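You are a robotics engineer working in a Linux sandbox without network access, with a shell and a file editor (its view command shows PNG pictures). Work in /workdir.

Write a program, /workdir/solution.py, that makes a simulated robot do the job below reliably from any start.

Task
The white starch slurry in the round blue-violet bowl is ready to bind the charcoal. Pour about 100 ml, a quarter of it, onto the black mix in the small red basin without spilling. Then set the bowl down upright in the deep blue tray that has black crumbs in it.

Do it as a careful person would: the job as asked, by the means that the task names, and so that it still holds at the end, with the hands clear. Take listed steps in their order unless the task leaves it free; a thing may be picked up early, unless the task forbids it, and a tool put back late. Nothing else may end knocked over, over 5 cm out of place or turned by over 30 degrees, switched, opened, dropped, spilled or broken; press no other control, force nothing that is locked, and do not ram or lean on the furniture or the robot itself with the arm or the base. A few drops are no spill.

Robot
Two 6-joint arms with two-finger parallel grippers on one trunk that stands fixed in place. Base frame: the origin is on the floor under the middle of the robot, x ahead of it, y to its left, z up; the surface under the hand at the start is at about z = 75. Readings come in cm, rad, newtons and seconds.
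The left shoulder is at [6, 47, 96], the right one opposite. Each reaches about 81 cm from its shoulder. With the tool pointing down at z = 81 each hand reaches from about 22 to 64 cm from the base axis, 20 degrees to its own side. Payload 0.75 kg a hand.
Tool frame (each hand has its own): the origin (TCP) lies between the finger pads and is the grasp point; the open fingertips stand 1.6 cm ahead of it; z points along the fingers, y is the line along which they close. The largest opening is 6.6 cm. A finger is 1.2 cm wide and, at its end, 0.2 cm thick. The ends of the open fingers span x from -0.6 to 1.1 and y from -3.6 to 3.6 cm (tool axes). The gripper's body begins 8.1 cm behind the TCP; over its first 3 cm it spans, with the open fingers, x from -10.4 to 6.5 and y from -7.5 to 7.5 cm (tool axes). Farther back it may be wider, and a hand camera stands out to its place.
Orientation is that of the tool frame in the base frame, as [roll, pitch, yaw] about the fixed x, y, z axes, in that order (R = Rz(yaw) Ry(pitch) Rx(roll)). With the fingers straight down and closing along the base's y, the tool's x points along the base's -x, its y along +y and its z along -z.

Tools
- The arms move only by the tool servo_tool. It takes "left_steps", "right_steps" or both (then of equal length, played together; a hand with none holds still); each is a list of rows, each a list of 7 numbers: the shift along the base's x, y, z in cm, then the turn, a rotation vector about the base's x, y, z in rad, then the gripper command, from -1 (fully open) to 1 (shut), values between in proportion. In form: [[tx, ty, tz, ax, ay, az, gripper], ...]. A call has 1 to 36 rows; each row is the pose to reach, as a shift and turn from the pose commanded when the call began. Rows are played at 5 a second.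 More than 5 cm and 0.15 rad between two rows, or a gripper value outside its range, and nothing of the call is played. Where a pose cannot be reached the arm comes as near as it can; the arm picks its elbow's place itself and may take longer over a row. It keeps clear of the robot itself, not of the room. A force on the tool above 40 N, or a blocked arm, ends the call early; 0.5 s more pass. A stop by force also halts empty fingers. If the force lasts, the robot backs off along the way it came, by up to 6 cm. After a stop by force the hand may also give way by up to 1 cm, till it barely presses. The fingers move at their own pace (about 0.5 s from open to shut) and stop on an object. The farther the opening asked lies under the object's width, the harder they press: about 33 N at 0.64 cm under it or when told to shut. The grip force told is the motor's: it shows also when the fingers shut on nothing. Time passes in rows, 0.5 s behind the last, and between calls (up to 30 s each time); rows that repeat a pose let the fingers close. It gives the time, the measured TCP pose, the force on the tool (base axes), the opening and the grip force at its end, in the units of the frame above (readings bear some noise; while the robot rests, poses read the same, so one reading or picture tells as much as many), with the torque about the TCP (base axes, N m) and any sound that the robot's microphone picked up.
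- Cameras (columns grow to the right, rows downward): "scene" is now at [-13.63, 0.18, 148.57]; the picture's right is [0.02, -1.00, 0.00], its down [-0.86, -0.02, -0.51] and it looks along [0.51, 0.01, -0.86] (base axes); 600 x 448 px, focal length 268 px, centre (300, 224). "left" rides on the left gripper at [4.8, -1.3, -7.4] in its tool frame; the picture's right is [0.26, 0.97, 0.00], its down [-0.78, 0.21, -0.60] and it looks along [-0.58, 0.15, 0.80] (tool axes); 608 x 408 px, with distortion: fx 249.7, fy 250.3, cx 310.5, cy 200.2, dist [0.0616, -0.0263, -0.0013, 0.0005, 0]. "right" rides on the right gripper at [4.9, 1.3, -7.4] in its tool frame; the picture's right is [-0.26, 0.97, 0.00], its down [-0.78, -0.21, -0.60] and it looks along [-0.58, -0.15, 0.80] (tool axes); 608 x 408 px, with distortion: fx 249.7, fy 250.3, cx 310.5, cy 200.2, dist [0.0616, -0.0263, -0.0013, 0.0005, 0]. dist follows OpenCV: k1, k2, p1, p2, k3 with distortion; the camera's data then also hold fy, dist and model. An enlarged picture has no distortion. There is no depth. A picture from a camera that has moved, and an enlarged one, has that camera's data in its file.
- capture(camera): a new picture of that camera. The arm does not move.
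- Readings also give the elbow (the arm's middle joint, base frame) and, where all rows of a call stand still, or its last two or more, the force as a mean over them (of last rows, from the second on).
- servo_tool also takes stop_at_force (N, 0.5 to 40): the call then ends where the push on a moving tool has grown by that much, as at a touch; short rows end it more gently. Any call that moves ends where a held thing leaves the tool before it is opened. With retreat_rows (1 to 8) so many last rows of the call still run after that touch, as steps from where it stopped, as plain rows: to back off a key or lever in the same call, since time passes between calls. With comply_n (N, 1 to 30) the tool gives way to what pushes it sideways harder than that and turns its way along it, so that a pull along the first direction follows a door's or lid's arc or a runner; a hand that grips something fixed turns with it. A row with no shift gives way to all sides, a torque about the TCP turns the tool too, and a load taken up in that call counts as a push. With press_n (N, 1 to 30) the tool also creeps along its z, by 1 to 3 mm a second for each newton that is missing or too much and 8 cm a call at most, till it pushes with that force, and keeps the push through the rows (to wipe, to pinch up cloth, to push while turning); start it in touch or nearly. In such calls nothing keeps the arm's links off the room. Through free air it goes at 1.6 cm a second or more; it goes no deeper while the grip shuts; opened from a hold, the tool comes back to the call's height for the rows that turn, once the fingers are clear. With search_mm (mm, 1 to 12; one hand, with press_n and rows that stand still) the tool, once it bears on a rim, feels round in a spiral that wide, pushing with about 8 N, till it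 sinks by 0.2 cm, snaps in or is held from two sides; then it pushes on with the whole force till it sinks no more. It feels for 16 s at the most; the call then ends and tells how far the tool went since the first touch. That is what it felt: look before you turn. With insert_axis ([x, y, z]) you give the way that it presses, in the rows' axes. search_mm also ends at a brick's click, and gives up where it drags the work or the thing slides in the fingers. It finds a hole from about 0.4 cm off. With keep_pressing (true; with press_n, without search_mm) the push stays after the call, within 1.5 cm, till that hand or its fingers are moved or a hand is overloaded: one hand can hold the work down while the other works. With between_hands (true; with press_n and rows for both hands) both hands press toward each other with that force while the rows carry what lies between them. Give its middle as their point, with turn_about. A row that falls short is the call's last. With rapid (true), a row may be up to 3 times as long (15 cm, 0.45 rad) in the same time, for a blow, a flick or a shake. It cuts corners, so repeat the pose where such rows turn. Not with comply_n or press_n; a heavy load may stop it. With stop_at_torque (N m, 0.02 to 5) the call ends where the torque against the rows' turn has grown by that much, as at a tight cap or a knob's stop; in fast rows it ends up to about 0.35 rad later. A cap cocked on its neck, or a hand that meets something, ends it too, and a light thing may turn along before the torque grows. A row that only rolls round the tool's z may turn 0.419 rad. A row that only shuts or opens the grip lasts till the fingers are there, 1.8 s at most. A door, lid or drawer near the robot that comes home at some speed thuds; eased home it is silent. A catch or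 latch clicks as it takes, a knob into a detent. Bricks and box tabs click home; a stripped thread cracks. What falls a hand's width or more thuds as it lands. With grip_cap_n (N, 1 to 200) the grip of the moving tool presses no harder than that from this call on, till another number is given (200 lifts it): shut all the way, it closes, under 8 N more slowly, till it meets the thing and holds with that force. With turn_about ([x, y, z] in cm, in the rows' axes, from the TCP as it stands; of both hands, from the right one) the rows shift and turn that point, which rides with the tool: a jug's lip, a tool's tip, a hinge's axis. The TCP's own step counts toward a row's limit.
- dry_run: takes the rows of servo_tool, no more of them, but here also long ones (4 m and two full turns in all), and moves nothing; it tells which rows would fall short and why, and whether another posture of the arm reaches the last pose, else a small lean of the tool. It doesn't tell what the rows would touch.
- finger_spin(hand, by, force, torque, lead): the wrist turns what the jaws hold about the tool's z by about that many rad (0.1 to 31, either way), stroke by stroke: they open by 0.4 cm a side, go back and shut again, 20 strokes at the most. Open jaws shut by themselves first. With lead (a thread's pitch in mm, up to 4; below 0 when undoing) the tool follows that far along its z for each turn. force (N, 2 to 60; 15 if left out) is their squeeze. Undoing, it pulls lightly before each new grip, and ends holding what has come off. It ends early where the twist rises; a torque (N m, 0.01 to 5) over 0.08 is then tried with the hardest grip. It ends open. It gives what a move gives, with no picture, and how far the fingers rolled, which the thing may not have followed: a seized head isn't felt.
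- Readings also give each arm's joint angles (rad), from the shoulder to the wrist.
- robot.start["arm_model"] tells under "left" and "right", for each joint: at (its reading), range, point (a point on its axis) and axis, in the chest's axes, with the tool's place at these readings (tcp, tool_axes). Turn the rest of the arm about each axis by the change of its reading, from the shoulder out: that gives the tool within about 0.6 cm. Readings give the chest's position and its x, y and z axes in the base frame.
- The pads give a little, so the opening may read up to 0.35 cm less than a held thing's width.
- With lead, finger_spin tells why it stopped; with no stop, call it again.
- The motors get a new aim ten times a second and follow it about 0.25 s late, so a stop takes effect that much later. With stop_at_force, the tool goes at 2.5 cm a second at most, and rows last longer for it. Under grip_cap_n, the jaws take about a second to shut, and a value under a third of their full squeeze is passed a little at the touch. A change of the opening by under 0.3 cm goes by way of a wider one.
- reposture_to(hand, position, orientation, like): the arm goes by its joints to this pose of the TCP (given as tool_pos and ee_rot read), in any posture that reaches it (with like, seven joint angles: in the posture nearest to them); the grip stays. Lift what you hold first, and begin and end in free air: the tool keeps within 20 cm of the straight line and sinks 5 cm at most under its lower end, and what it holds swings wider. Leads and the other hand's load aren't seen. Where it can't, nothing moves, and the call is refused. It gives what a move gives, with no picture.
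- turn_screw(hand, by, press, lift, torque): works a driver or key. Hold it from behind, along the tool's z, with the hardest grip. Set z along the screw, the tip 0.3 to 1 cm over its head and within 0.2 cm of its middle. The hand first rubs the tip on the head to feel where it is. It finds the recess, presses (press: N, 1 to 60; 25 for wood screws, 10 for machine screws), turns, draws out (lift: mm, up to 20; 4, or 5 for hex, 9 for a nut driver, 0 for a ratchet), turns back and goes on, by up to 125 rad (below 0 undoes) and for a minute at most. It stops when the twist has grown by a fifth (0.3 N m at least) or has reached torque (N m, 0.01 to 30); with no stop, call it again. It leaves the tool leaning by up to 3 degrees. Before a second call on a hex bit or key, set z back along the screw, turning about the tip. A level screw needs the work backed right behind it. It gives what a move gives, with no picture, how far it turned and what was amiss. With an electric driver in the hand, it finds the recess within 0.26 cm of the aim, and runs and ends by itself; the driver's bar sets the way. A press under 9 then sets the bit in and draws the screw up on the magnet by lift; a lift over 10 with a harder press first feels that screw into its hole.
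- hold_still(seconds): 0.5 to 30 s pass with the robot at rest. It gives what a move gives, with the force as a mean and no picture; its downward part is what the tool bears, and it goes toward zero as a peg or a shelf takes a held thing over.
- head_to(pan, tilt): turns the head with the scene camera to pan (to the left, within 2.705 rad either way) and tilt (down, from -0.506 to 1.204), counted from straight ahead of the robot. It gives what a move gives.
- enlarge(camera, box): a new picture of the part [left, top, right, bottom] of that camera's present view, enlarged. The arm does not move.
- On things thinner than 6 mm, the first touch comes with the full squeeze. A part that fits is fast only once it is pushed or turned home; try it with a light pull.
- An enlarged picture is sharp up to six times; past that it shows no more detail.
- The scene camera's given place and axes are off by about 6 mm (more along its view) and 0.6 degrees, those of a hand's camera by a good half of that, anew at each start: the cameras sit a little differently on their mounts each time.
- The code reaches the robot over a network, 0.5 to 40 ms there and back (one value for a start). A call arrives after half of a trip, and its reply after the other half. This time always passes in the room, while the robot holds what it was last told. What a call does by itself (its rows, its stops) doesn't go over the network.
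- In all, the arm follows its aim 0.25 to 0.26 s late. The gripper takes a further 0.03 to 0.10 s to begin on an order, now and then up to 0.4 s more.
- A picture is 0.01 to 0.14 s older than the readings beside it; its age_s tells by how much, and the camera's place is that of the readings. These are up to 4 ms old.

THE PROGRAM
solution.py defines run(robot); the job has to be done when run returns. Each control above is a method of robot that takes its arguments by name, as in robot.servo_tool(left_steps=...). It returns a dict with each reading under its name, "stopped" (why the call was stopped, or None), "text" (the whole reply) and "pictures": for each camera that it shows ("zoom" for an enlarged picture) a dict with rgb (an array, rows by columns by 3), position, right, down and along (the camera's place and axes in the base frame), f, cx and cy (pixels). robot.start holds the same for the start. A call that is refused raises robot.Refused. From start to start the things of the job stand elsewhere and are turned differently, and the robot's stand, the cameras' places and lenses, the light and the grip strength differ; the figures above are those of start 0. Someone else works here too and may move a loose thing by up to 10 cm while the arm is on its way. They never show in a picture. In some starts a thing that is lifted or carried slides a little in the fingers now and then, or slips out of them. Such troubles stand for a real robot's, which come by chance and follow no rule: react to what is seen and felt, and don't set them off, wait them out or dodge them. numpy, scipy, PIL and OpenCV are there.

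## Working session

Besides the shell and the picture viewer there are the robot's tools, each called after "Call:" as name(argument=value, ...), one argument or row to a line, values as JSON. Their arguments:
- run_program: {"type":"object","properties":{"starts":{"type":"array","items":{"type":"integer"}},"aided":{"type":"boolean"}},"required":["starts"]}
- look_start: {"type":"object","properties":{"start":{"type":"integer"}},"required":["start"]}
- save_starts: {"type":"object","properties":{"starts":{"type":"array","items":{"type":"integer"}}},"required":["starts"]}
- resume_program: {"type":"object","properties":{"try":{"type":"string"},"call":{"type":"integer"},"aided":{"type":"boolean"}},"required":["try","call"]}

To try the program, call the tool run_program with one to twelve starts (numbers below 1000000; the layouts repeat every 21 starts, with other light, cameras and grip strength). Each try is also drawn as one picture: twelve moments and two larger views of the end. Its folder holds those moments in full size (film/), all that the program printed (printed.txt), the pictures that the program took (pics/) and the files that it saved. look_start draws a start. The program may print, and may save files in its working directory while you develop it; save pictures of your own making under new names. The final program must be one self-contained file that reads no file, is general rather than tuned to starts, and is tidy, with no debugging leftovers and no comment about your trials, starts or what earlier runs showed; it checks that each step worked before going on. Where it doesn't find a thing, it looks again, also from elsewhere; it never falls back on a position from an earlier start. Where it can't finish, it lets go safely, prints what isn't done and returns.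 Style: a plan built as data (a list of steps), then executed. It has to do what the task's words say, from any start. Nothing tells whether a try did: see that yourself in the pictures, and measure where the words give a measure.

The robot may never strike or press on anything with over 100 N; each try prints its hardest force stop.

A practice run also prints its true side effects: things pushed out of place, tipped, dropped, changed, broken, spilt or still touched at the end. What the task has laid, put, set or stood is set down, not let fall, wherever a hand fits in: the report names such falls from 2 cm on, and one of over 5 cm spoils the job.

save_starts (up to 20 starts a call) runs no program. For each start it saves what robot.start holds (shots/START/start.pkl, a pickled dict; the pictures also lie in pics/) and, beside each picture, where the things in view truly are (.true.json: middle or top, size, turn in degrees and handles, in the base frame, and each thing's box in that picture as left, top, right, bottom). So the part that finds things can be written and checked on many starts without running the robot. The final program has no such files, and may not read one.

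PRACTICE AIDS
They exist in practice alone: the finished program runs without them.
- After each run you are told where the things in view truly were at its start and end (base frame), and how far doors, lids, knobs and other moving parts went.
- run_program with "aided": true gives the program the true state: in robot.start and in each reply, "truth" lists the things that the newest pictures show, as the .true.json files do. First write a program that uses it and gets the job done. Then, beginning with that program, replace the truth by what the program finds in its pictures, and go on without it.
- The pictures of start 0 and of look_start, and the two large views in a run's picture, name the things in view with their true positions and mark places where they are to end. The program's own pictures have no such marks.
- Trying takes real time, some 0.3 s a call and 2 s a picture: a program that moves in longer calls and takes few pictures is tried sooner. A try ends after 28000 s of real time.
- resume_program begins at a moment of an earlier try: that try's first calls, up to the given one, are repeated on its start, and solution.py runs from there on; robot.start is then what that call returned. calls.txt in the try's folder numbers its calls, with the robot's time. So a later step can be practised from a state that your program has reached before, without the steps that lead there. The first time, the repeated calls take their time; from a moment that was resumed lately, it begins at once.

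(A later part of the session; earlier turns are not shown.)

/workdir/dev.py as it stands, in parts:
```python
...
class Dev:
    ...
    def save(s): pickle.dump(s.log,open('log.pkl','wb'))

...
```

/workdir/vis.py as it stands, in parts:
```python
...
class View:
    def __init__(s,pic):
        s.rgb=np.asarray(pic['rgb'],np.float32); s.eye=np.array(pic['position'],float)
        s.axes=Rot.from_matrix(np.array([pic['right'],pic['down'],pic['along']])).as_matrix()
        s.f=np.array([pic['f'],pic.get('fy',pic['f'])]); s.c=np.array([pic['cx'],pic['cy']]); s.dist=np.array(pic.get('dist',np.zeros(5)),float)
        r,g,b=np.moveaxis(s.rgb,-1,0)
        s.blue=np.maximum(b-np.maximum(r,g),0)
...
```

View /workdir/m.png

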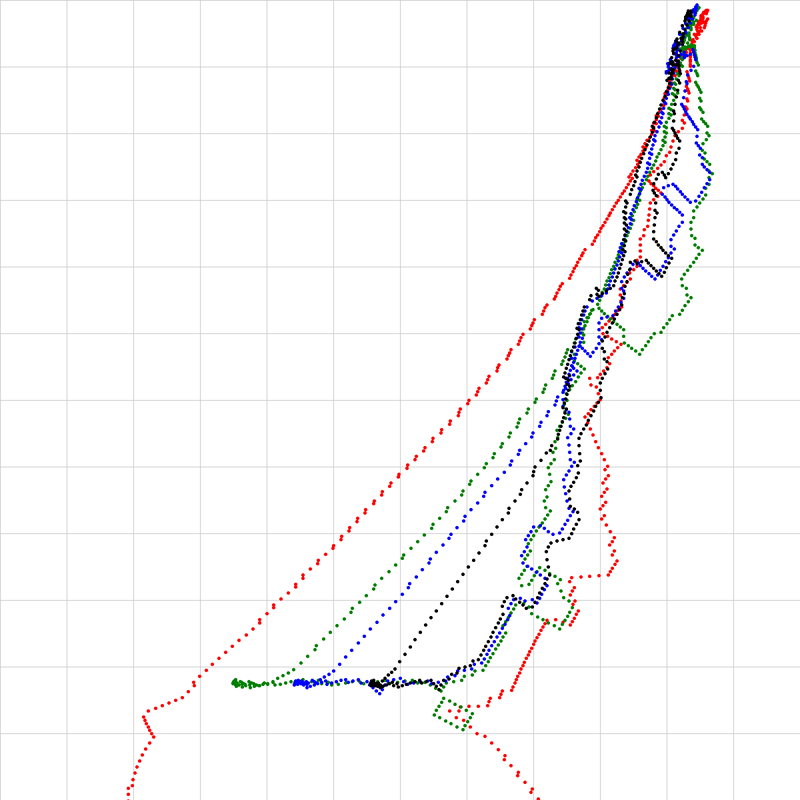

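```bash
cd /workdir; mkdir -p src; cat > src/a_head.py <<'E'
"""Pour a quarter of the slurry onto the charcoal mix, then stand the bowl in the deep blue tray.

The left hand pinches the bowl's rim, tips it over the basin and puts it back on the table,
where the fall of the level tells how much went out. The right hand then takes it to the tray.
All poses come from fitting the things' known outlines to pictures. Lengths are in cm.
"""
from collections import namedtuple

import cv2
import numpy as np
from scipy.ndimage import gaussian_filter1d
from scipy.optimize import least_squares
from scipy.spatial.transform import Rotation

TABLE = 75.0
UP = np.array([0.0, 0.0, 1.0])

# The bowl. Its frame lies in the middle of the rolled rim, z up, y toward the gripping hand.
RIM_RADIUS, RIM_TUBE, RIM_HEIGHT = 10.62, 0.52, 9.78
FOOT_RADIUS = 7.6
WALL_DEPTH = [-0.5, 0.0, 1.2, 3.0, 5.0, 7.0, 8.0, 8.6, 9.0, 9.15]
WALL_RADIUS = [10.6, 10.1, 9.65, 9.1, 8.5, 8.0, 7.72, 7.45, 7.1, 6.7]

BASIN_RADIUS, BASIN_TUBE, BASIN_HEIGHT = 8.45, 0.42, 7.8
TRAY_HALF, TRAY_CORNER, TRAY_TUBE = np.array([18.5, 14.3]), 2.6, 0.35
TRAY_FLOOR_HALF, TRAY_FLOOR, TRAY_HEIGHT = np.array([16.4, 12.2]), 0.4, 5.65
PIPE_RADIUS, PIPE_TOP = 2.05, 12.0


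# ---------------------------------------------------------------- geometry

def unit(v):
    v = np.asarray(v, float)
    return v / np.maximum(np.linalg.norm(v, axis=-1, keepdims=True), 1e-9)


def turn(axis, degrees):
    return Rotation.from_euler(axis, degrees, degrees=True).as_matrix()


def frame(position=(0, 0, 0), rotation=np.eye(3)):
    pose = np.eye(4)
    pose[:3, :3], pose[:3, 3] = rotation, position
    return pose


def place(pose, points):
    return np.asarray(points) @ pose[:3, :3].T + pose[:3, 3]


def difference(a, b):
    """Shift and rotation vector that lead from pose a to pose b."""
    return b[:3, 3] - a[:3, 3], Rotation.from_matrix(b[:3, :3] @ a[:3, :3].T).as_rotvec()


def blend(a, b, share):
    shift, spin = difference(a, b)
    return frame(a[:3, 3] + share * shift, Rotation.from_rotvec(share * spin).as_matrix() @ a[:3, :3])


def facing(centre, axis, toward):
    """Frame at centre with z along axis and y as near to toward as can be."""
    x = unit(np.cross(toward, axis))
    return frame(centre, np.column_stack([x, np.cross(axis, x), axis]))


def heading(degrees):
    return np.array([np.cos(np.radians(degrees)), np.sin(np.radians(degrees)), 0.0])


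def tilt_of(pose):
    return float(np.degrees(np.arccos(np.clip(pose[2, 2], -1, 1))))


def box_distance(points, half, corner):
    """Signed distance of points from a rounded rectangle about the origin."""
    d = np.abs(points[..., :2]) - half + corner
    return np.linalg.norm(np.maximum(d, 0), axis=-1) + np.minimum(d.max(axis=-1), 0) - corner


def slurry_volume(tilt, level):
    """Millilitres in the bowl at this tilt (degrees), up to a level counted from the rim's middle."""
    depth = np.linspace(WALL_DEPTH[0], WALL_DEPTH[-1], 400)
    radius = np.interp(depth, WALL_DEPTH, WALL_RADIUS)
    tilt = np.radians(max(tilt, 0.5))
    chord = np.clip((level + depth * np.cos(tilt)) / np.sin(tilt) / radius, -1, 1)
    area = radius ** 2 * (np.arccos(-chord) + chord * np.sqrt(1 - chord ** 2))
    return float(np.sum(area[1:] + area[:-1]) / 2 * (depth[1] - depth[0]))


E
cat > src/b_vision.py <<'E'
# ---------------------------------------------------------------- pictures

Outline = namedtuple("Outline", "points along tube")
Sighting = namedtuple("Sighting", "pose seen")
AROUND = np.array([heading(a) for a in range(0, 360, 3)])


def circle(radius, tube):
    return Outline(radius * AROUND, np.cross(UP, AROUND), tube)


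def rounded_rectangle(half, corner, tube):
    points, outward = [], []
    for quarter in range(4):
        out, along = heading(90 * quarter), heading(90 * quarter + 90)
        reach, length = half[quarter % 2], half[1 - quarter % 2] - corner
        for s in np.arange(-length, length, 0.9):
            points.append(reach * out + s * along)
            outward.append(out)
        for a in (15, 45, 75):
            outward.append(heading(90 * quarter + a))
            points.append((reach - corner) * out + length * along + corner * outward[-1])
    return Outline(np.array(points), np.cross(UP, outward), tube)


BOWL_RIM = circle(RIM_RADIUS, RIM_TUBE)
BASIN_RIM = circle(BASIN_RADIUS, BASIN_TUBE)
TRAY_RIM = rounded_rectangle(TRAY_HALF, TRAY_CORNER, TRAY_TUBE)


class View:
    """A picture, its camera, and maps of the colours that tell the things apart."""

    def __init__(self, picture, correction=np.eye(4)):
        axes = Rotation.from_matrix([picture["right"], picture["down"], picture["along"]]).as_matrix()
        self.axes = axes @ correction[:3, :3].T
        self.eye = place(correction, picture["position"])
        self.focal = np.array([picture["f"], picture.get("fy", picture["f"])])
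        self.centre = np.array([picture["cx"], picture["cy"]])
        self.distortion = picture.get("dist", np.zeros(5))
        r, g, b = cv2.split(np.asarray(picture["rgb"], np.float32))
        self.size = np.array(r.shape[::-1])
        blue = b - np.maximum(r, g)
        self.violet = np.maximum(blue - 2.5 * np.maximum(g - r - 0.06 * b, 0), 0)
        self.azure = np.maximum(np.minimum(b - 2 * r, 3 * (g - r)), 0)
        self.grey = np.minimum(np.minimum(r, g), b)
        self.pale = 255 * np.clip(1 - blue / (b + 20), 0, 1)
        self.red = 255 * np.clip((0.29 * r - g) / (0.08 * r + 3), 0, 1) * (r > 3 * b)
        self.soot = 255 * np.clip((g - 0.38 * r) / (0.2 * r + 3), 0, 1) * (b < r + 25)
        self.basin = np.maximum(self.red, self.soot)
        self.dim = 255 - np.minimum(0.5 * r + 1.5 * g, 255)

    def project(self, points):
        d = (np.asarray(points) - self.eye) @ self.axes.T
        x, y = np.moveaxis(d[..., :2] / np.maximum(d[..., 2:], 0.5), -1, 0)
        k1, k2, p1, p2, k3 = self.distortion
        r2 = np.minimum(x * x + y * y, 2.5)
        k = 1 + r2 * (k1 + r2 * (k2 + r2 * k3))
        return np.stack([x * k + 2 * p1 * x * y + p2 * (r2 + 2 * x * x),
                         y * k + 2 * p2 * x * y + p1 * (r2 + 2 * y * y)], -1) * self.focal + self.centre

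    def sample(self, image, points):
        """Values of a map at a 2-D array of points; NaN outside the picture."""
        uv = (self.project(points) - 0.5).astype(np.float32)
        return cv2.remap(image, uv[..., 0], uv[..., 1], cv2.INTER_LINEAR,
                         borderMode=cv2.BORDER_CONSTANT, borderValue=np.nan)

    def pixel(self, point):
        """Size of a pixel at this point."""
        return np.linalg.norm(point - self.eye) / self.focal[0]

    def silhouette(self, outline, pose):
        """Outer edge of a tubular rim as seen from here, and the directions across that edge."""
        points = place(pose, outline.points)
        across = unit(np.cross(points - self.eye, outline.along @ pose[:3, :3].T))
        across *= np.sign(np.sum(across * (points - pose[:3, 3])))
        return points + outline.tube * across, across

    def edges(self, image, points, across, reach, least):
        """Offsets across the outline to where the map falls most steeply, and which are clear."""
        blur = max(0.08, 0.8 * self.pixel(points.mean(axis=0)), reach / 8)
        step = blur / 2
        offsets = np.arange(-reach - 2 * step, reach + 2.5 * step, step)
        profile = self.sample(image, points[:, None] + offsets[:, None] * across[:, None])
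        fall = np.nan_to_num(-5 * gaussian_filter1d(profile, 2, axis=1, order=1, mode="nearest"))
        best = np.argmax((fall * (1 - 0.4 * (offsets / reach) ** 2))[:, 1:-1], axis=1) + 1
        before, peak, after = (fall[np.arange(len(points)), best + k] for k in (-1, 0, 1))
        fine = np.clip(0.5 * (before - after) / np.minimum(before - 2 * peak + after, -1e-6), -1, 1)
        return offsets[best] + step * fine, (peak > least) & (peak >= before) & (peak >= after)

    def contrast(self, image, points, across, width, cap):
        """How well the map falls across each of several outlines, from 0 to 1."""
        fall = self.sample(image, points - width * across) - self.sample(image, points + width * across)
        return np.clip(np.nan_to_num(fall) / cap, -0.3, 1).mean(axis=-1)

    def plan(self, image, xs, ys, height):
        """The map as it lies on a level plane."""
        grid = np.stack(np.broadcast_arrays(xs[:, None], ys[None, :], height), -1)
        return np.nan_to_num(self.sample(image, grid))


def fit_outline(view, image, outline, pose, free, reaches=(1.2, 0.6, 0.3), least=20):
    """Move an outline onto the edges of a map. free: which of x, y, z and the three turns may change."""
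    free, seen = list(free), 0.0
    for reach in reaches:
        reach = max(reach, 2.5 * view.pixel(pose[:3, 3]))
        points, across = view.silhouette(outline, pose)
        offsets, clear = view.edges(image, points, across, reach, least)
        if clear.sum() < 15:
            return Sighting(pose, 0.0)
        arms = (points - pose[:3, 3]) @ pose[:3, :3]
        slopes = np.hstack([across, np.cross(arms, across @ pose[:3, :3]) / 10])[clear][:, free]
        fit = least_squares(lambda x: np.r_[slopes @ x - offsets[clear], 0.02 * x], np.zeros(len(free)),
                            loss="cauchy", f_scale=0.15 * reach)
        change = np.zeros(6)
        change[free] = fit.x
        pose = frame(pose[:3, 3] + change[:3], pose[:3, :3] @ Rotation.from_rotvec(change[3:] / 10).as_matrix())
        seen = np.sum(np.abs(fit.fun[:-len(free)]) < 0.3 * reach) / len(points)
    return Sighting(pose, seen)


def slide_onto(view, image, outline, pose, span, cap=80):
    """Slide an outline across the line of sight to where it matches best."""
    points, across = view.silhouette(outline, pose)
    sight = facing(pose[:3, 3], unit(pose[:3, 3] - view.eye), view.axes[1])
    steps = np.arange(-span, span + 0.01, 0.3)
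    shifts = (steps[:, None, None] * sight[:3, 0] + steps[None, :, None] * sight[:3, 1]).reshape(-1, 3)
    score = view.contrast(image, points[::2] + shifts[:, None], across[::2], 0.4, cap)
    return frame(shifts[np.argmax(score)]) @ pose


def track_bowl(view, guess, span=3.0):
    """Fit the bowl's place and tilt near a guess."""
    guess = slide_onto(view, view.violet, BOWL_RIM, guess, span)
    return fit_outline(view, view.violet, BOWL_RIM, guess, range(5), (1.6, 1.0, 0.6, 0.3, 0.3))


def measure_slurry(view, bowl):
    """Millilitres in a bowl that is about level, from the slurry's edge on the far wall; None if unclear."""
    ways = AROUND @ bowl[:3, :3].T
    inward = np.linalg.inv(bowl)

    def shore(level):
        depth = np.full(len(ways), -level)
        for _ in range(4):
            radius = np.interp(depth, WALL_DEPTH, WALL_RADIUS)
            depth = (radius * ways[:, 2] - level) / bowl[2, 2]
        points = bowl[:3, 3] + radius[:, None] * ways - depth[:, None] * bowl[:3, 2]
        return points, unit(np.cross(points - view.eye, np.cross(UP, ways)))

    points, across = shore(-7.5)
    side = np.sign(np.sum(across * ways))
    local, eye = place(inward, points), place(inward, view.eye)
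    exits = local + (eye - local) * (local[:, 2] / (local[:, 2] - eye[2]))[:, None]
    shown = np.linalg.norm(exits, axis=1) < RIM_RADIUS - 1.6
    levels = np.arange(-9.0, -5.0, 0.1)
    scores = view.contrast(view.pale, np.array([shore(v)[0][shown] for v in levels]), side * across[shown], 0.15, 120)
    level = levels[np.argmax(scores)]
    for _ in range(3):
        points, across = shore(level)
        offsets, clear = view.edges(view.pale, points, side * across, 0.35, 30)
        rate = np.sum((shore(level + 0.1)[0] - points) * side * across, axis=1) / 0.1
        use = shown & clear & (rate > 0.4)
        if use.sum() < 15:
            return None
        level += np.median(offsets[use] / rate[use])
    return slurry_volume(tilt_of(bowl), level)


CELL = 0.5
TABLE_XS, TABLE_YS = np.arange(5, 95, CELL), np.arange(-85, 75, CELL)


def band_mean(plan, half, corner, low, high, yaw=0.0, cell=CELL):
    """Mean of a plan over a band from low to high outside a rounded rectangle, at every place."""
    n = int((np.hypot(*half) + high) / cell) + 1
    steps = cell * np.arange(-n, n + 1)
    grid = np.stack(np.meshgrid(steps, steps, indexing="ij"), -1) @ turn("z", yaw)[:2, :2]
    distance = box_distance(grid, half, corner)
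    kernel = ((distance >= low) & (distance <= high)).astype(np.float32)
    return cv2.filter2D(plan.astype(np.float32), -1, kernel / kernel.sum(), borderType=cv2.BORDER_CONSTANT)


def ring_mean(plan, inner, outer, cell=CELL):
    return band_mean(plan, np.array([inner, inner]), inner, 0, outer - inner, cell=cell)


def peak(score, xs, ys, height, yaw=0.0):
    i, j = np.unravel_index(np.argmax(score), score.shape)
    return Sighting(frame([xs[i], ys[j], height], turn("z", yaw)), float(score[i, j]))


def spot_bowl(view):
    """A violet ring with white inside it, anywhere on the table."""
    height = TABLE + RIM_HEIGHT
    violet = np.minimum(view.plan(view.violet, TABLE_XS, TABLE_YS, height) / 90, 1)
    white = ring_mean(view.plan(view.grey, TABLE_XS, TABLE_YS, TABLE + 2.5) > 100, 0.1, 7)
    ring = ring_mean(violet, 9.8, 11.0) - ring_mean(violet, 11.9, 13.0)
    return peak(ring * np.minimum(0.5 + white, 1), TABLE_XS, TABLE_YS, height)


def spot_basin(view):
    """A red ring, sooty inside, on the orange table."""
    height = TABLE + BASIN_HEIGHT
    red, soot = (view.plan(image, TABLE_XS, TABLE_YS, height) / 255 for image in (view.red, view.soot))
    either = np.maximum(red, soot)
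    ring = ring_mean(either, 6.8, 8.7) - ring_mean(either, 9.3, 11.0)
    score = ring * np.minimum(ring_mean(red, 6.5, 9.0) / 0.25, 1) * np.minimum(ring_mean(soot, 0.1, 6.5) / 0.4, 1)
    return peak(score, TABLE_XS, TABLE_YS, height)


def spot_tray(view):
    """A large azure rectangle at any turn."""
    height = TABLE + TRAY_HEIGHT
    azure = np.minimum(view.plan(view.azure, TABLE_XS, TABLE_YS, height) / 70, 1)
    return max((peak(band_mean(azure, TRAY_HALF, TRAY_CORNER, -1.5, 0, yaw)
                     - band_mean(azure, TRAY_HALF, TRAY_CORNER, 1, 2.5, yaw), TABLE_XS, TABLE_YS, height, yaw)
                for yaw in range(0, 180, 5)), key=lambda sighting: sighting.seen)


def track_basin(view, guess):
    guess = slide_onto(view, view.basin, BASIN_RIM, guess, 1.5, 150)
    guess[:3, 3] = view.eye + (guess[:3, 3] - view.eye) * (TABLE + BASIN_HEIGHT - view.eye[2]) / (guess[2, 3] - view.eye[2])
    return fit_outline(view, view.dim + 0.15 * view.basin, BASIN_RIM, guess, (0, 1), (0.7, 0.4), 12)


def track_tray(view, guess):
    return fit_outline(view, view.azure, TRAY_RIM, guess, (0, 1, 2, 5), (2.0, 1.2, 0.6, 0.4))


def spot_pipe(view, tray):
    """The thin bright ring of the pipe's upper end, standing somewhere in the tray."""
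    cell, height = 0.1, tray[2, 3] - TRAY_HEIGHT + PIPE_TOP
    xs, ys = (tray[k, 3] + np.arange(-21, 21, cell) for k in (0, 1))
    grey = view.plan(view.grey, xs, ys, height)
    ridge = np.minimum(cv2.morphologyEx(grey, cv2.MORPH_TOPHAT, np.ones((7, 7))) / 35, 1)
    beside = np.maximum(ring_mean(ridge, 1.2, 1.55, cell), ring_mean(ridge, 2.4, 2.75, cell))
    score = ring_mean(ridge, 1.87, 2.07, cell) - beside
    grid = np.stack(np.broadcast_arrays(xs[:, None], ys[None, :], height), -1)
    inside = box_distance(place(np.linalg.inv(tray), grid), TRAY_FLOOR_HALF, 1.0) < 0
    return peak(score * inside, xs, ys, height)


E
cat > tv.py <<'E'
import pickle,glob,time,sys
exec(open('src/a_head.py').read()+open('src/b_vision.py').read())
np.set_printoptions(precision=2,suppress=True,linewidth=220)
def truth(L):
    T={}
    for e in L.values():
        for t in e['truth'] or []: T.setdefault(t['name'],t)
    return T
if __name__=='__main__':
  for r in sorted(glob.glob('runs/010_*')):
    L=pickle.load(open(r+'/log.pkl','rb')); T=truth(L); t0=time.time()
    V=View(L['s0']['pic']); b=spot_bowl(V); Z=View(L['b0']['pic']); bf=track_bowl(Z,b.pose); ml=measure_slurry(Z,bf.pose)
    C=frame([0,0,TABLE+RIM_HEIGHT-bf.pose[2,3]])
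    V=View(L['s0']['pic'],C); s=spot_basin(V); sf=track_basin(View(L['r0']['pic'],C),s.pose)
    t=spot_tray(V); Z=View(L['t0']['pic'],C); tf=track_tray(Z,t.pose); p=spot_pipe(Z,tf.pose)
    eb=bf.pose[:2,3]-T['purple mixing bowl']['centre'][:2]
    yaw=np.degrees(np.arctan2(tf.pose[1,0],tf.pose[0,0]))
    print(r[14:],f'bowl {b.seen:.2f} {bf.seen:.2f}',eb,f'ml {ml:.0f} | basin {s.seen:.2f} {sf.seen:.2f}',sf.pose[:2,3]-T['red basin']['centre'][:2]-eb,f'| tray {t.seen:.2f} {tf.seen:.2f}',tf.pose[:3,3]-T['blue tray']['top']-[*eb,5.25],round((yaw-T['blue tray']['yaw']+90)%180-90,1),f'| pipe {p.seen:.2f}',place(np.linalg.inv(tf.pose),p.pose[:3,3])[:2],round(time.time()-t0,1))
  print([(a,round(slurry_volume(a,-RIM_RADIUS*np.sin(np.radians(a))+RIM_TUBE))) for a in range(42,68,2)])
  L=pickle.load(open('runs/009_start4/log.pkl','rb'))
  for k in ('b0','b1','p0','q0','b2'):
    e=L[k];t=[t for t in e['truth'] if t['name']=='purple mixing bowl'][0]; Z=View(e['pic']); f=track_bowl(Z,frame(np.array(t['centre'])+[1,1,4])); print(k,f.seen,tilt_of(f.pose),measure_slurry(Z,f.pose))
E
python3 tv.py
```

```text
0 bowl 0.93 1.00 [0.38 0.09] ml 406 | basin 0.31 0.20 [-4.92 -5.6 ] | tray 0.97 0.79 [ 0.44 -0.18 -0.36] 0.4 | pipe 0.71 [-6.43  0.36] 0.4
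1 bowl 0.95 0.99 [-0.34  1.41] ml 409 | basin 0.36 0.67 [-0.1   0.11] | tray 0.93 0.90 [ 0.89 -0.21 -1.17] -0.2 | pipe 0.90 [-6.59  0.5 ] 0.4
10 bowl 0.94 1.00 [-0.82 -0.6 ] ml 399 | basin 0.29 0.83 [-0.18 -0.16] | tray 0.99 0.73 [ 0.21 -0.2  -0.09] 0.5 | pipe 0.74 [-6.21  0.35] 0.4
11 bowl 0.89 1.00 [-0.65 -0.26] ml 403 | basin 0.37 0.85 [ 0.09 -0.02] | tray 0.87 0.95 [ 0.31 -0.43 -0.81] -0.6 | pipe 0.95 [-6.57  0.4 ] 0.4
12 bowl 0.93 0.97 [ 0.41 -0.26] ml 399 | basin 0.25 0.13 [-5.44 -4.97] | tray 0.92 0.90 [ 0.01 -0.53 -0.64] -0.4 | pipe 0.92 [-6.6   0.37] 0.4
2 bowl 0.97 1.00 [-0.44  0.11] ml 400 | basin 0.30 0.85 [-0.22 -0.04] | tray 0.97 0.94 [ 0.63 -0.25 -0.73] 0.7 | pipe 0.73 [-6.22  0.23] 0.4
3 bowl 0.91 1.00 [0.04 0.24] ml 422 | basin 0.23 0.29 [-5.66 -4.15] | tray 0.88 0.74 [ 0.72 -0.36 -1.32] -0.3 | pipe 0.95 [-6.81  0.55] 0.4
5 bowl 0.94 1.00 [-0.88 -0.76] ml 411 | basin 0.26 0.14 [-3.4 -2.9] | tray 0.96 0.95 [ 0.54 -0.16 -0.64] 0.1 | pipe 0.89 [ 6.38 -0.52] 0.4
6 bowl 0.94 1.00 [0.61 0.17] ml 407 | basin 0.30 0.17 [-3.97 -1.39] | tray 0.96 0.70 [ 1.14 -0.43 -0.91] 0.2 | pipe 0.91 [-6.61  0.2 ] 0.4
7 bowl 0.95 0.96 [-0.6   0.87] ml 410 | basin 0.28 0.19 [-3.09 -3.46] | tray 0.92 0.92 [ 0.94 -0.12 -0.51] 1.1 | pipe 0.94 [ 6.4  -0.64] 0.4
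8 bowl 0.97 0.98 [-0.56  0.39] ml 412 | basin 0.40 0.18 [-5.91 -4.75] | tray 0.93 0.96 [ 0.84 -0.25 -0.73] 0.1 | pipe 0.56 [ 6.32 -0.64] 0.4
9 bowl 0.94 1.00 [ 0.61 -1.91] ml 408 | basin 0.23 0.66 [-0.06 -0.43] | tray 0.96 0.77 [-0.32 -0.22  0.17] -0.5 | pipe 0.75 [-6.16  0.32] 0.4
[(42, 375), (44, 327), (46, 283), (48, 244), (50, 208), (52, 176), (54, 148), (56, 121), (58, 98), (60, 77), (62, 59), (64, 42), (66, 28)]
b0 1.0 0.6648245892228891 406.4922829237242
b1 0.725 1.7164547711363514 391.1888492169406
p0 0.9 2.907082042148192 423.5132714908613
q0 0.8666666666666667 1.1118063455679448 24.416058267985864
b2 1.0 0.6669158989343184 27.289837766618927
```

```bash
cd /workdir; cat > tv2.py <<'E'
from tv import *
from PIL import Image
rows=[]
for s in (0,3,8):
    L=pickle.load(open(f'runs/010_start{s}/log.pkl','rb')); T=truth(L)
    Z=View(L['b0']['pic']); bf=track_bowl(Z,spot_bowl(View(L['s0']['pic'])).pose); C=frame([0,0,TABLE+RIM_HEIGHT-bf.pose[2,3]])
    V=View(L['s0']['pic'],C); Z=View(L['r0']['pic'],C); Zt=View(L['t0']['pic'],C)
    tf=track_tray(Zt,spot_tray(V).pose); im=L['t0']['pic']['rgb'].copy()
    for u in Zt.project(Zt.silhouette(TRAY_RIM,tf.pose)[0]): cv2.circle(im,tuple((u*4-2).astype(int)),3,(255,255,0),-1,cv2.LINE_AA,2)
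    a=np.dstack([V.red,V.soot,V.soot*0]).astype(np.uint8)[110:259,100:300]; a=cv2.resize(a,(600,448),interpolation=cv2.INTER_NEAREST)
    rows.append(np.hstack([a,np.dstack([Z.red,Z.soot,Z.dim*0]).astype(np.uint8),im]))
Image.fromarray(np.vstack(rows)).save('m.png')
E
python3 tv2.py
```

```text
(no output)
```

View /workdir/m.png

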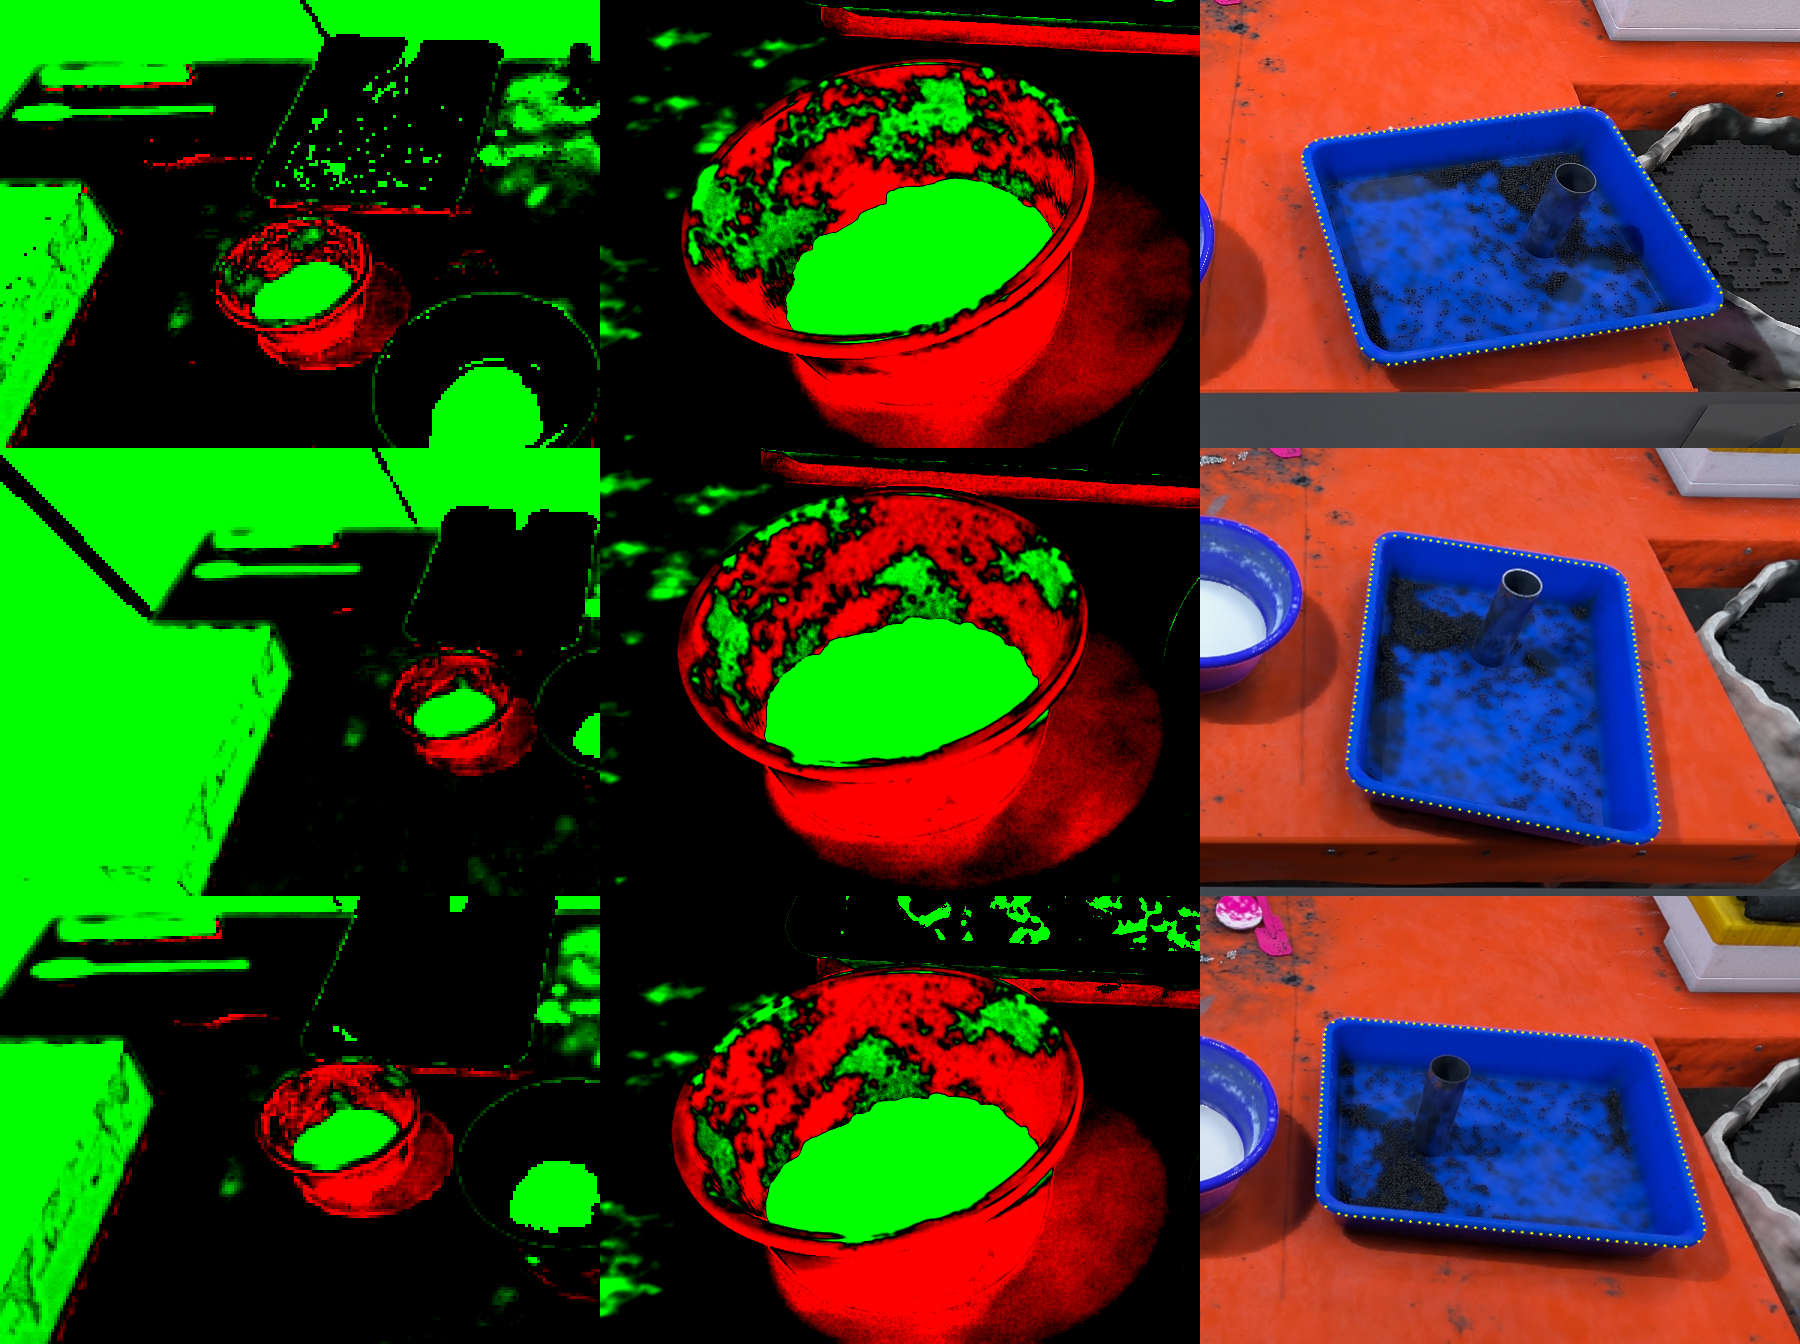

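```bash
cd /workdir; python3 - <<'E'
import re
s=open('src/b_vision.py').read()
s=s.replace('''        self.red = 255 * np.clip((0.29 * r - g) / (0.08 * r + 3), 0, 1) * (r > 3 * b)
        self.soot = 255 * np.clip((g - 0.38 * r) / (0.2 * r + 3), 0, 1) * (b < r + 25)
        self.basin = np.maximum(self.red, self.soot)
        self.dim = 255 - np.minimum(0.5 * r + 1.5 * g, 255)
''','''        self.red = 255 * np.clip((r - 1.25 * g) / (0.3 * r + 3), 0, 1) * (r > 1.3 * b)
        self.neutral = (255 - self.red) * (blue < 0.3 * b + 5)
        self.dim = -60 * np.log(0.25 * r + 0.75 * g + 8)
''')
a=s.index('def spot_basin'); b=s.index('def spot_tray')
s=s[:a]+'''def spot_basin(view):
    """A black or grey patch of the mix's size with red all round it, inside a rim darker than the table."""
    neutral, red = (view.plan(image, TABLE_XS, TABLE_YS, TABLE + MIX_HEIGHT) / 255 for image in (view.neutral, view.red))
    score = ring_mean(neutral, 0.1, 4.5) * ring_mean(red, 7.0, 9.0) ** 2
    mix = peak(score, TABLE_XS, TABLE_YS, TABLE + BASIN_HEIGHT)
    return Sighting(slide_onto(view, view.dim, BASIN_RIM, mix.pose, 3.0, 15, level=True), mix.seen)


'''+s[b:]
a=s.index('def track_basin'); b=s.index('def track_tray')
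s=s[:a]+'''def track_basin(view, guess, span=3.0):
    guess = slide_onto(view, view.dim, BASIN_RIM, guess, span, 15, level=True)
    return fit_outline(view, view.dim, BASIN_RIM, guess, (0, 1), (0.5, 0.3), 6)


'''+s[b:]
s=s.replace('''def slide_onto(view, image, outline, pose, span, cap=80):
    """Slide an outline across the line of sight to where it matches best."""''','''def slide_onto(view, image, outline, pose, span, cap, level=False):
    """Slide an outline, level or else across the line of sight, to where it matches best."""''')
s=s.replace("sight = facing(pose[:3, 3], unit(pose[:3, 3] - view.eye), view.axes[1])","plane = facing(pose[:3, 3], UP if level else unit(pose[:3, 3] - view.eye), view.axes[0])").replace("sight[:3,","plane[:3,")
s=s.replace("BOWL_RIM, guess, span)","BOWL_RIM, guess, span, 80)").replace("across[::2], 0.4, cap)","across[::2], 0.3, cap)")
open('src/b_vision.py','w').write(s)
s=open('src/a_head.py').read()
s=s.replace("BASIN_RADIUS, BASIN_TUBE, BASIN_HEIGHT = 8.45, 0.42, 7.8","BASIN_RADIUS, BASIN_TUBE, BASIN_HEIGHT, MIX_HEIGHT = 8.45, 0.42, 7.8, 3.0")
s=s.replace("np.array([18.5, 14.3]), 2.6, 0.35","np.array([18.3, 14.15]), 2.6, 0.4").replace("0.4, 5.65","0.4, 5.5")
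open('src/a_head.py','w').write(s)
E
python3 tv.py | head -12; cat > tv3.py <<'E'
from tv import *
acc=[]
for r in sorted(glob.glob('runs/010_*')):
    L=pickle.load(open(r+'/log.pkl','rb')); T=truth(L)
    V=View(L['s0']['pic']); Z=View(L['t0']['pic']); tf=track_tray(Z,spot_tray(V).pose)
    tf=fit_outline(Z,Z.azure,TRAY_RIM,tf.pose,range(6),(.5,.4))
    P,m=Z.silhouette(TRAY_RIM,tf.pose); o,c=Z.edges(Z.azure,P,m,.6,20); acc.append(np.where(c,o,np.nan)); print(np.degrees(tf.pose[:2,2]),round(tf.seen,2),end='; ')
print((np.nanmedian(acc,0)*100).round().astype(int))
L=pickle.load(open('runs/009_start4/log.pkl','rb'))
for k,e in L.items():
    if k[0] in 'pqr':
        s=track_basin(View(e['pic'],frame([0,0,.7])),frame([51,36,82.8])); print(k,s.pose[:2,3]-[49.7,37.8],round(s.seen,2),end='; ')
E
python3 tv3.py
```

```text
0 bowl 0.93 1.00 [0.38 0.09] ml 406 | basin 0.92 0.58 [-0.19 -0.05] | tray 0.97 0.75 [0.09 0.04 0.09] 0.4 | pipe 0.69 [-6.21  0.42] 0.4
1 bowl 0.95 0.99 [-0.34  1.41] ml 409 | basin 0.92 0.52 [-0.1   0.12] | tray 0.97 0.88 [ 0.45 -0.01 -0.69] -0.2 | pipe 0.90 [-6.39  0.52] 0.4
10 bowl 0.94 1.00 [-0.82 -0.6 ] ml 399 | basin 0.95 0.83 [-0.18 -0.17] | tray 0.98 0.74 [-0.18  0.13  0.45] 0.4 | pipe 0.66 [-6.06  0.5 ] 0.4
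11 bowl 0.89 1.00 [-0.65 -0.26] ml 403 | basin 0.90 0.57 [ 0.08 -0.02] | tray 0.92 0.97 [-0.11 -0.1  -0.32] -0.6 | pipe 0.95 [-6.26  0.44] 0.3
12 bowl 0.93 0.97 [ 0.41 -0.26] ml 399 | basin 0.88 0.60 [-0.04 -0.3 ] | tray 0.94 0.93 [-0.45 -0.22 -0.14] -0.4 | pipe 0.92 [-6.38  0.33] 0.4
2 bowl 0.97 1.00 [-0.44  0.11] ml 400 | basin 0.94 0.72 [-0.23 -0.05] | tray 1.00 0.89 [ 0.17  0.03 -0.16] 0.6 | pipe 0.79 [-6.25  0.5 ] 0.4
3 bowl 0.91 1.00 [0.04 0.24] ml 422 | basin 0.92 0.51 [ 0.01 -0.02] | tray 0.94 0.72 [ 0.33 -0.12 -0.86] -0.3 | pipe 0.95 [-6.59  0.49] 0.3
5 bowl 0.94 1.00 [-0.88 -0.76] ml 411 | basin 0.94 0.58 [-0.15 -0.07] | tray 0.97 0.93 [ 0.14  0.06 -0.15] 0.1 | pipe 0.90 [ 6.23 -0.36] 0.3
6 bowl 0.94 1.00 [0.61 0.17] ml 407 | basin 0.86 0.62 [-0.56 -0.12] | tray 0.98 0.70 [ 0.8  -0.17 -0.53] 0.2 | pipe 0.92 [-6.49  0.39] 0.4
7 bowl 0.95 0.96 [-0.6   0.87] ml 410 | basin 0.93 0.53 [-0.46  0.12] | tray 0.94 0.93 [0.52 0.15 0.  ] 1.1 | pipe 0.93 [ 6.27 -0.49] 0.4
8 bowl 0.97 0.98 [-0.56  0.39] ml 412 | basin 0.91 0.62 [-0.27 -0.04] | tray 0.97 0.93 [ 0.39 -0.03 -0.25] 0.1 | pipe 0.57 [ 6.4  -0.43] 0.3
9 bowl 0.94 1.00 [ 0.61 -1.91] ml 408 | basin 0.88 0.66 [-0.05 -0.44] | tray 0.95 0.83 [-0.75  0.05  0.68] -0.4 | pipe 0.78 [-6.14  0.46] 0.3
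[0.3  0.52] 0.96; [-0.27 -0.49] 0.97; [0.55 0.41] 0.95; [0.02 0.13] 0.97; [0.24 0.11] 0.96; [ 0.48 -0.13] 0.99; [-0.76 -0.37] 0.91; [-0.17 -0.23] 0.91; [0.61 0.66] 0.99; [0.19 0.04] 0.95; [0.26 0.15] 0.96; [0.16 0.75] 0.96; [-1  0  0  1  1  1  1  1  1  0  1  1  1  0  1  1  1  1  0  1  0  0 -1 -1 -1 -2 -6 -7 -5 -5  1  1  0  0 -1  0 -1 -1  0  0  0  0  0  0  0  0  2  1  1  0  1  2  0  1 -1  0  0  0  0 -1 -1 -2 -2 -6 -6 -8 -3 -1  1  1  1  0  1
  1  1  1  0  0 -1  0  0  0  1  0  1  0  0  0  1  1  1  0  0 -2 -3 -1  0 -1  0 -1  0 -1  0  1  0  0  1 -1 -1 -2 -1 -1  0 -1 -1 -1  0  0  1  1  1  0  1  0  0  0  0  0  0  1  1 -2 -3 -3]
r0 [ 0.49 -0.24] 0.51; p0 [1.58 0.56] 0.31; p25 [1.59 0.6 ] 0.36; p45 [ 0.55 -0.24] 0.59; p50 [ 0.57 -0.24] 0.57; p53 [ 0.56 -0.24] 0.56; p56 [ 0.55 -0.25] 0.52; p56b [ 0.56 -0.24] 0.52; p58 [ 0.56 -0.23] 0.53; p58b [ 0.54 -0.24] 0.52; p60 [0.52 0.28] 0.21; p60b [ 0.56 -0.24] 0.52; p62 [ 0.54 -0.23] 0.51; p62b [ 0.55 -0.23] 0.53; p64 [ 0.54 -0.23] 0.51; p64b [ 0.54 -0.22] 0.52; p66 [ 0.54 -0.22] 0.51; p66b [ 0.54 -0.22] 0.55; q0 [ 0.55 -0.25] 0.52; r2 [ 0.5  -0.24] 0.51; 
```

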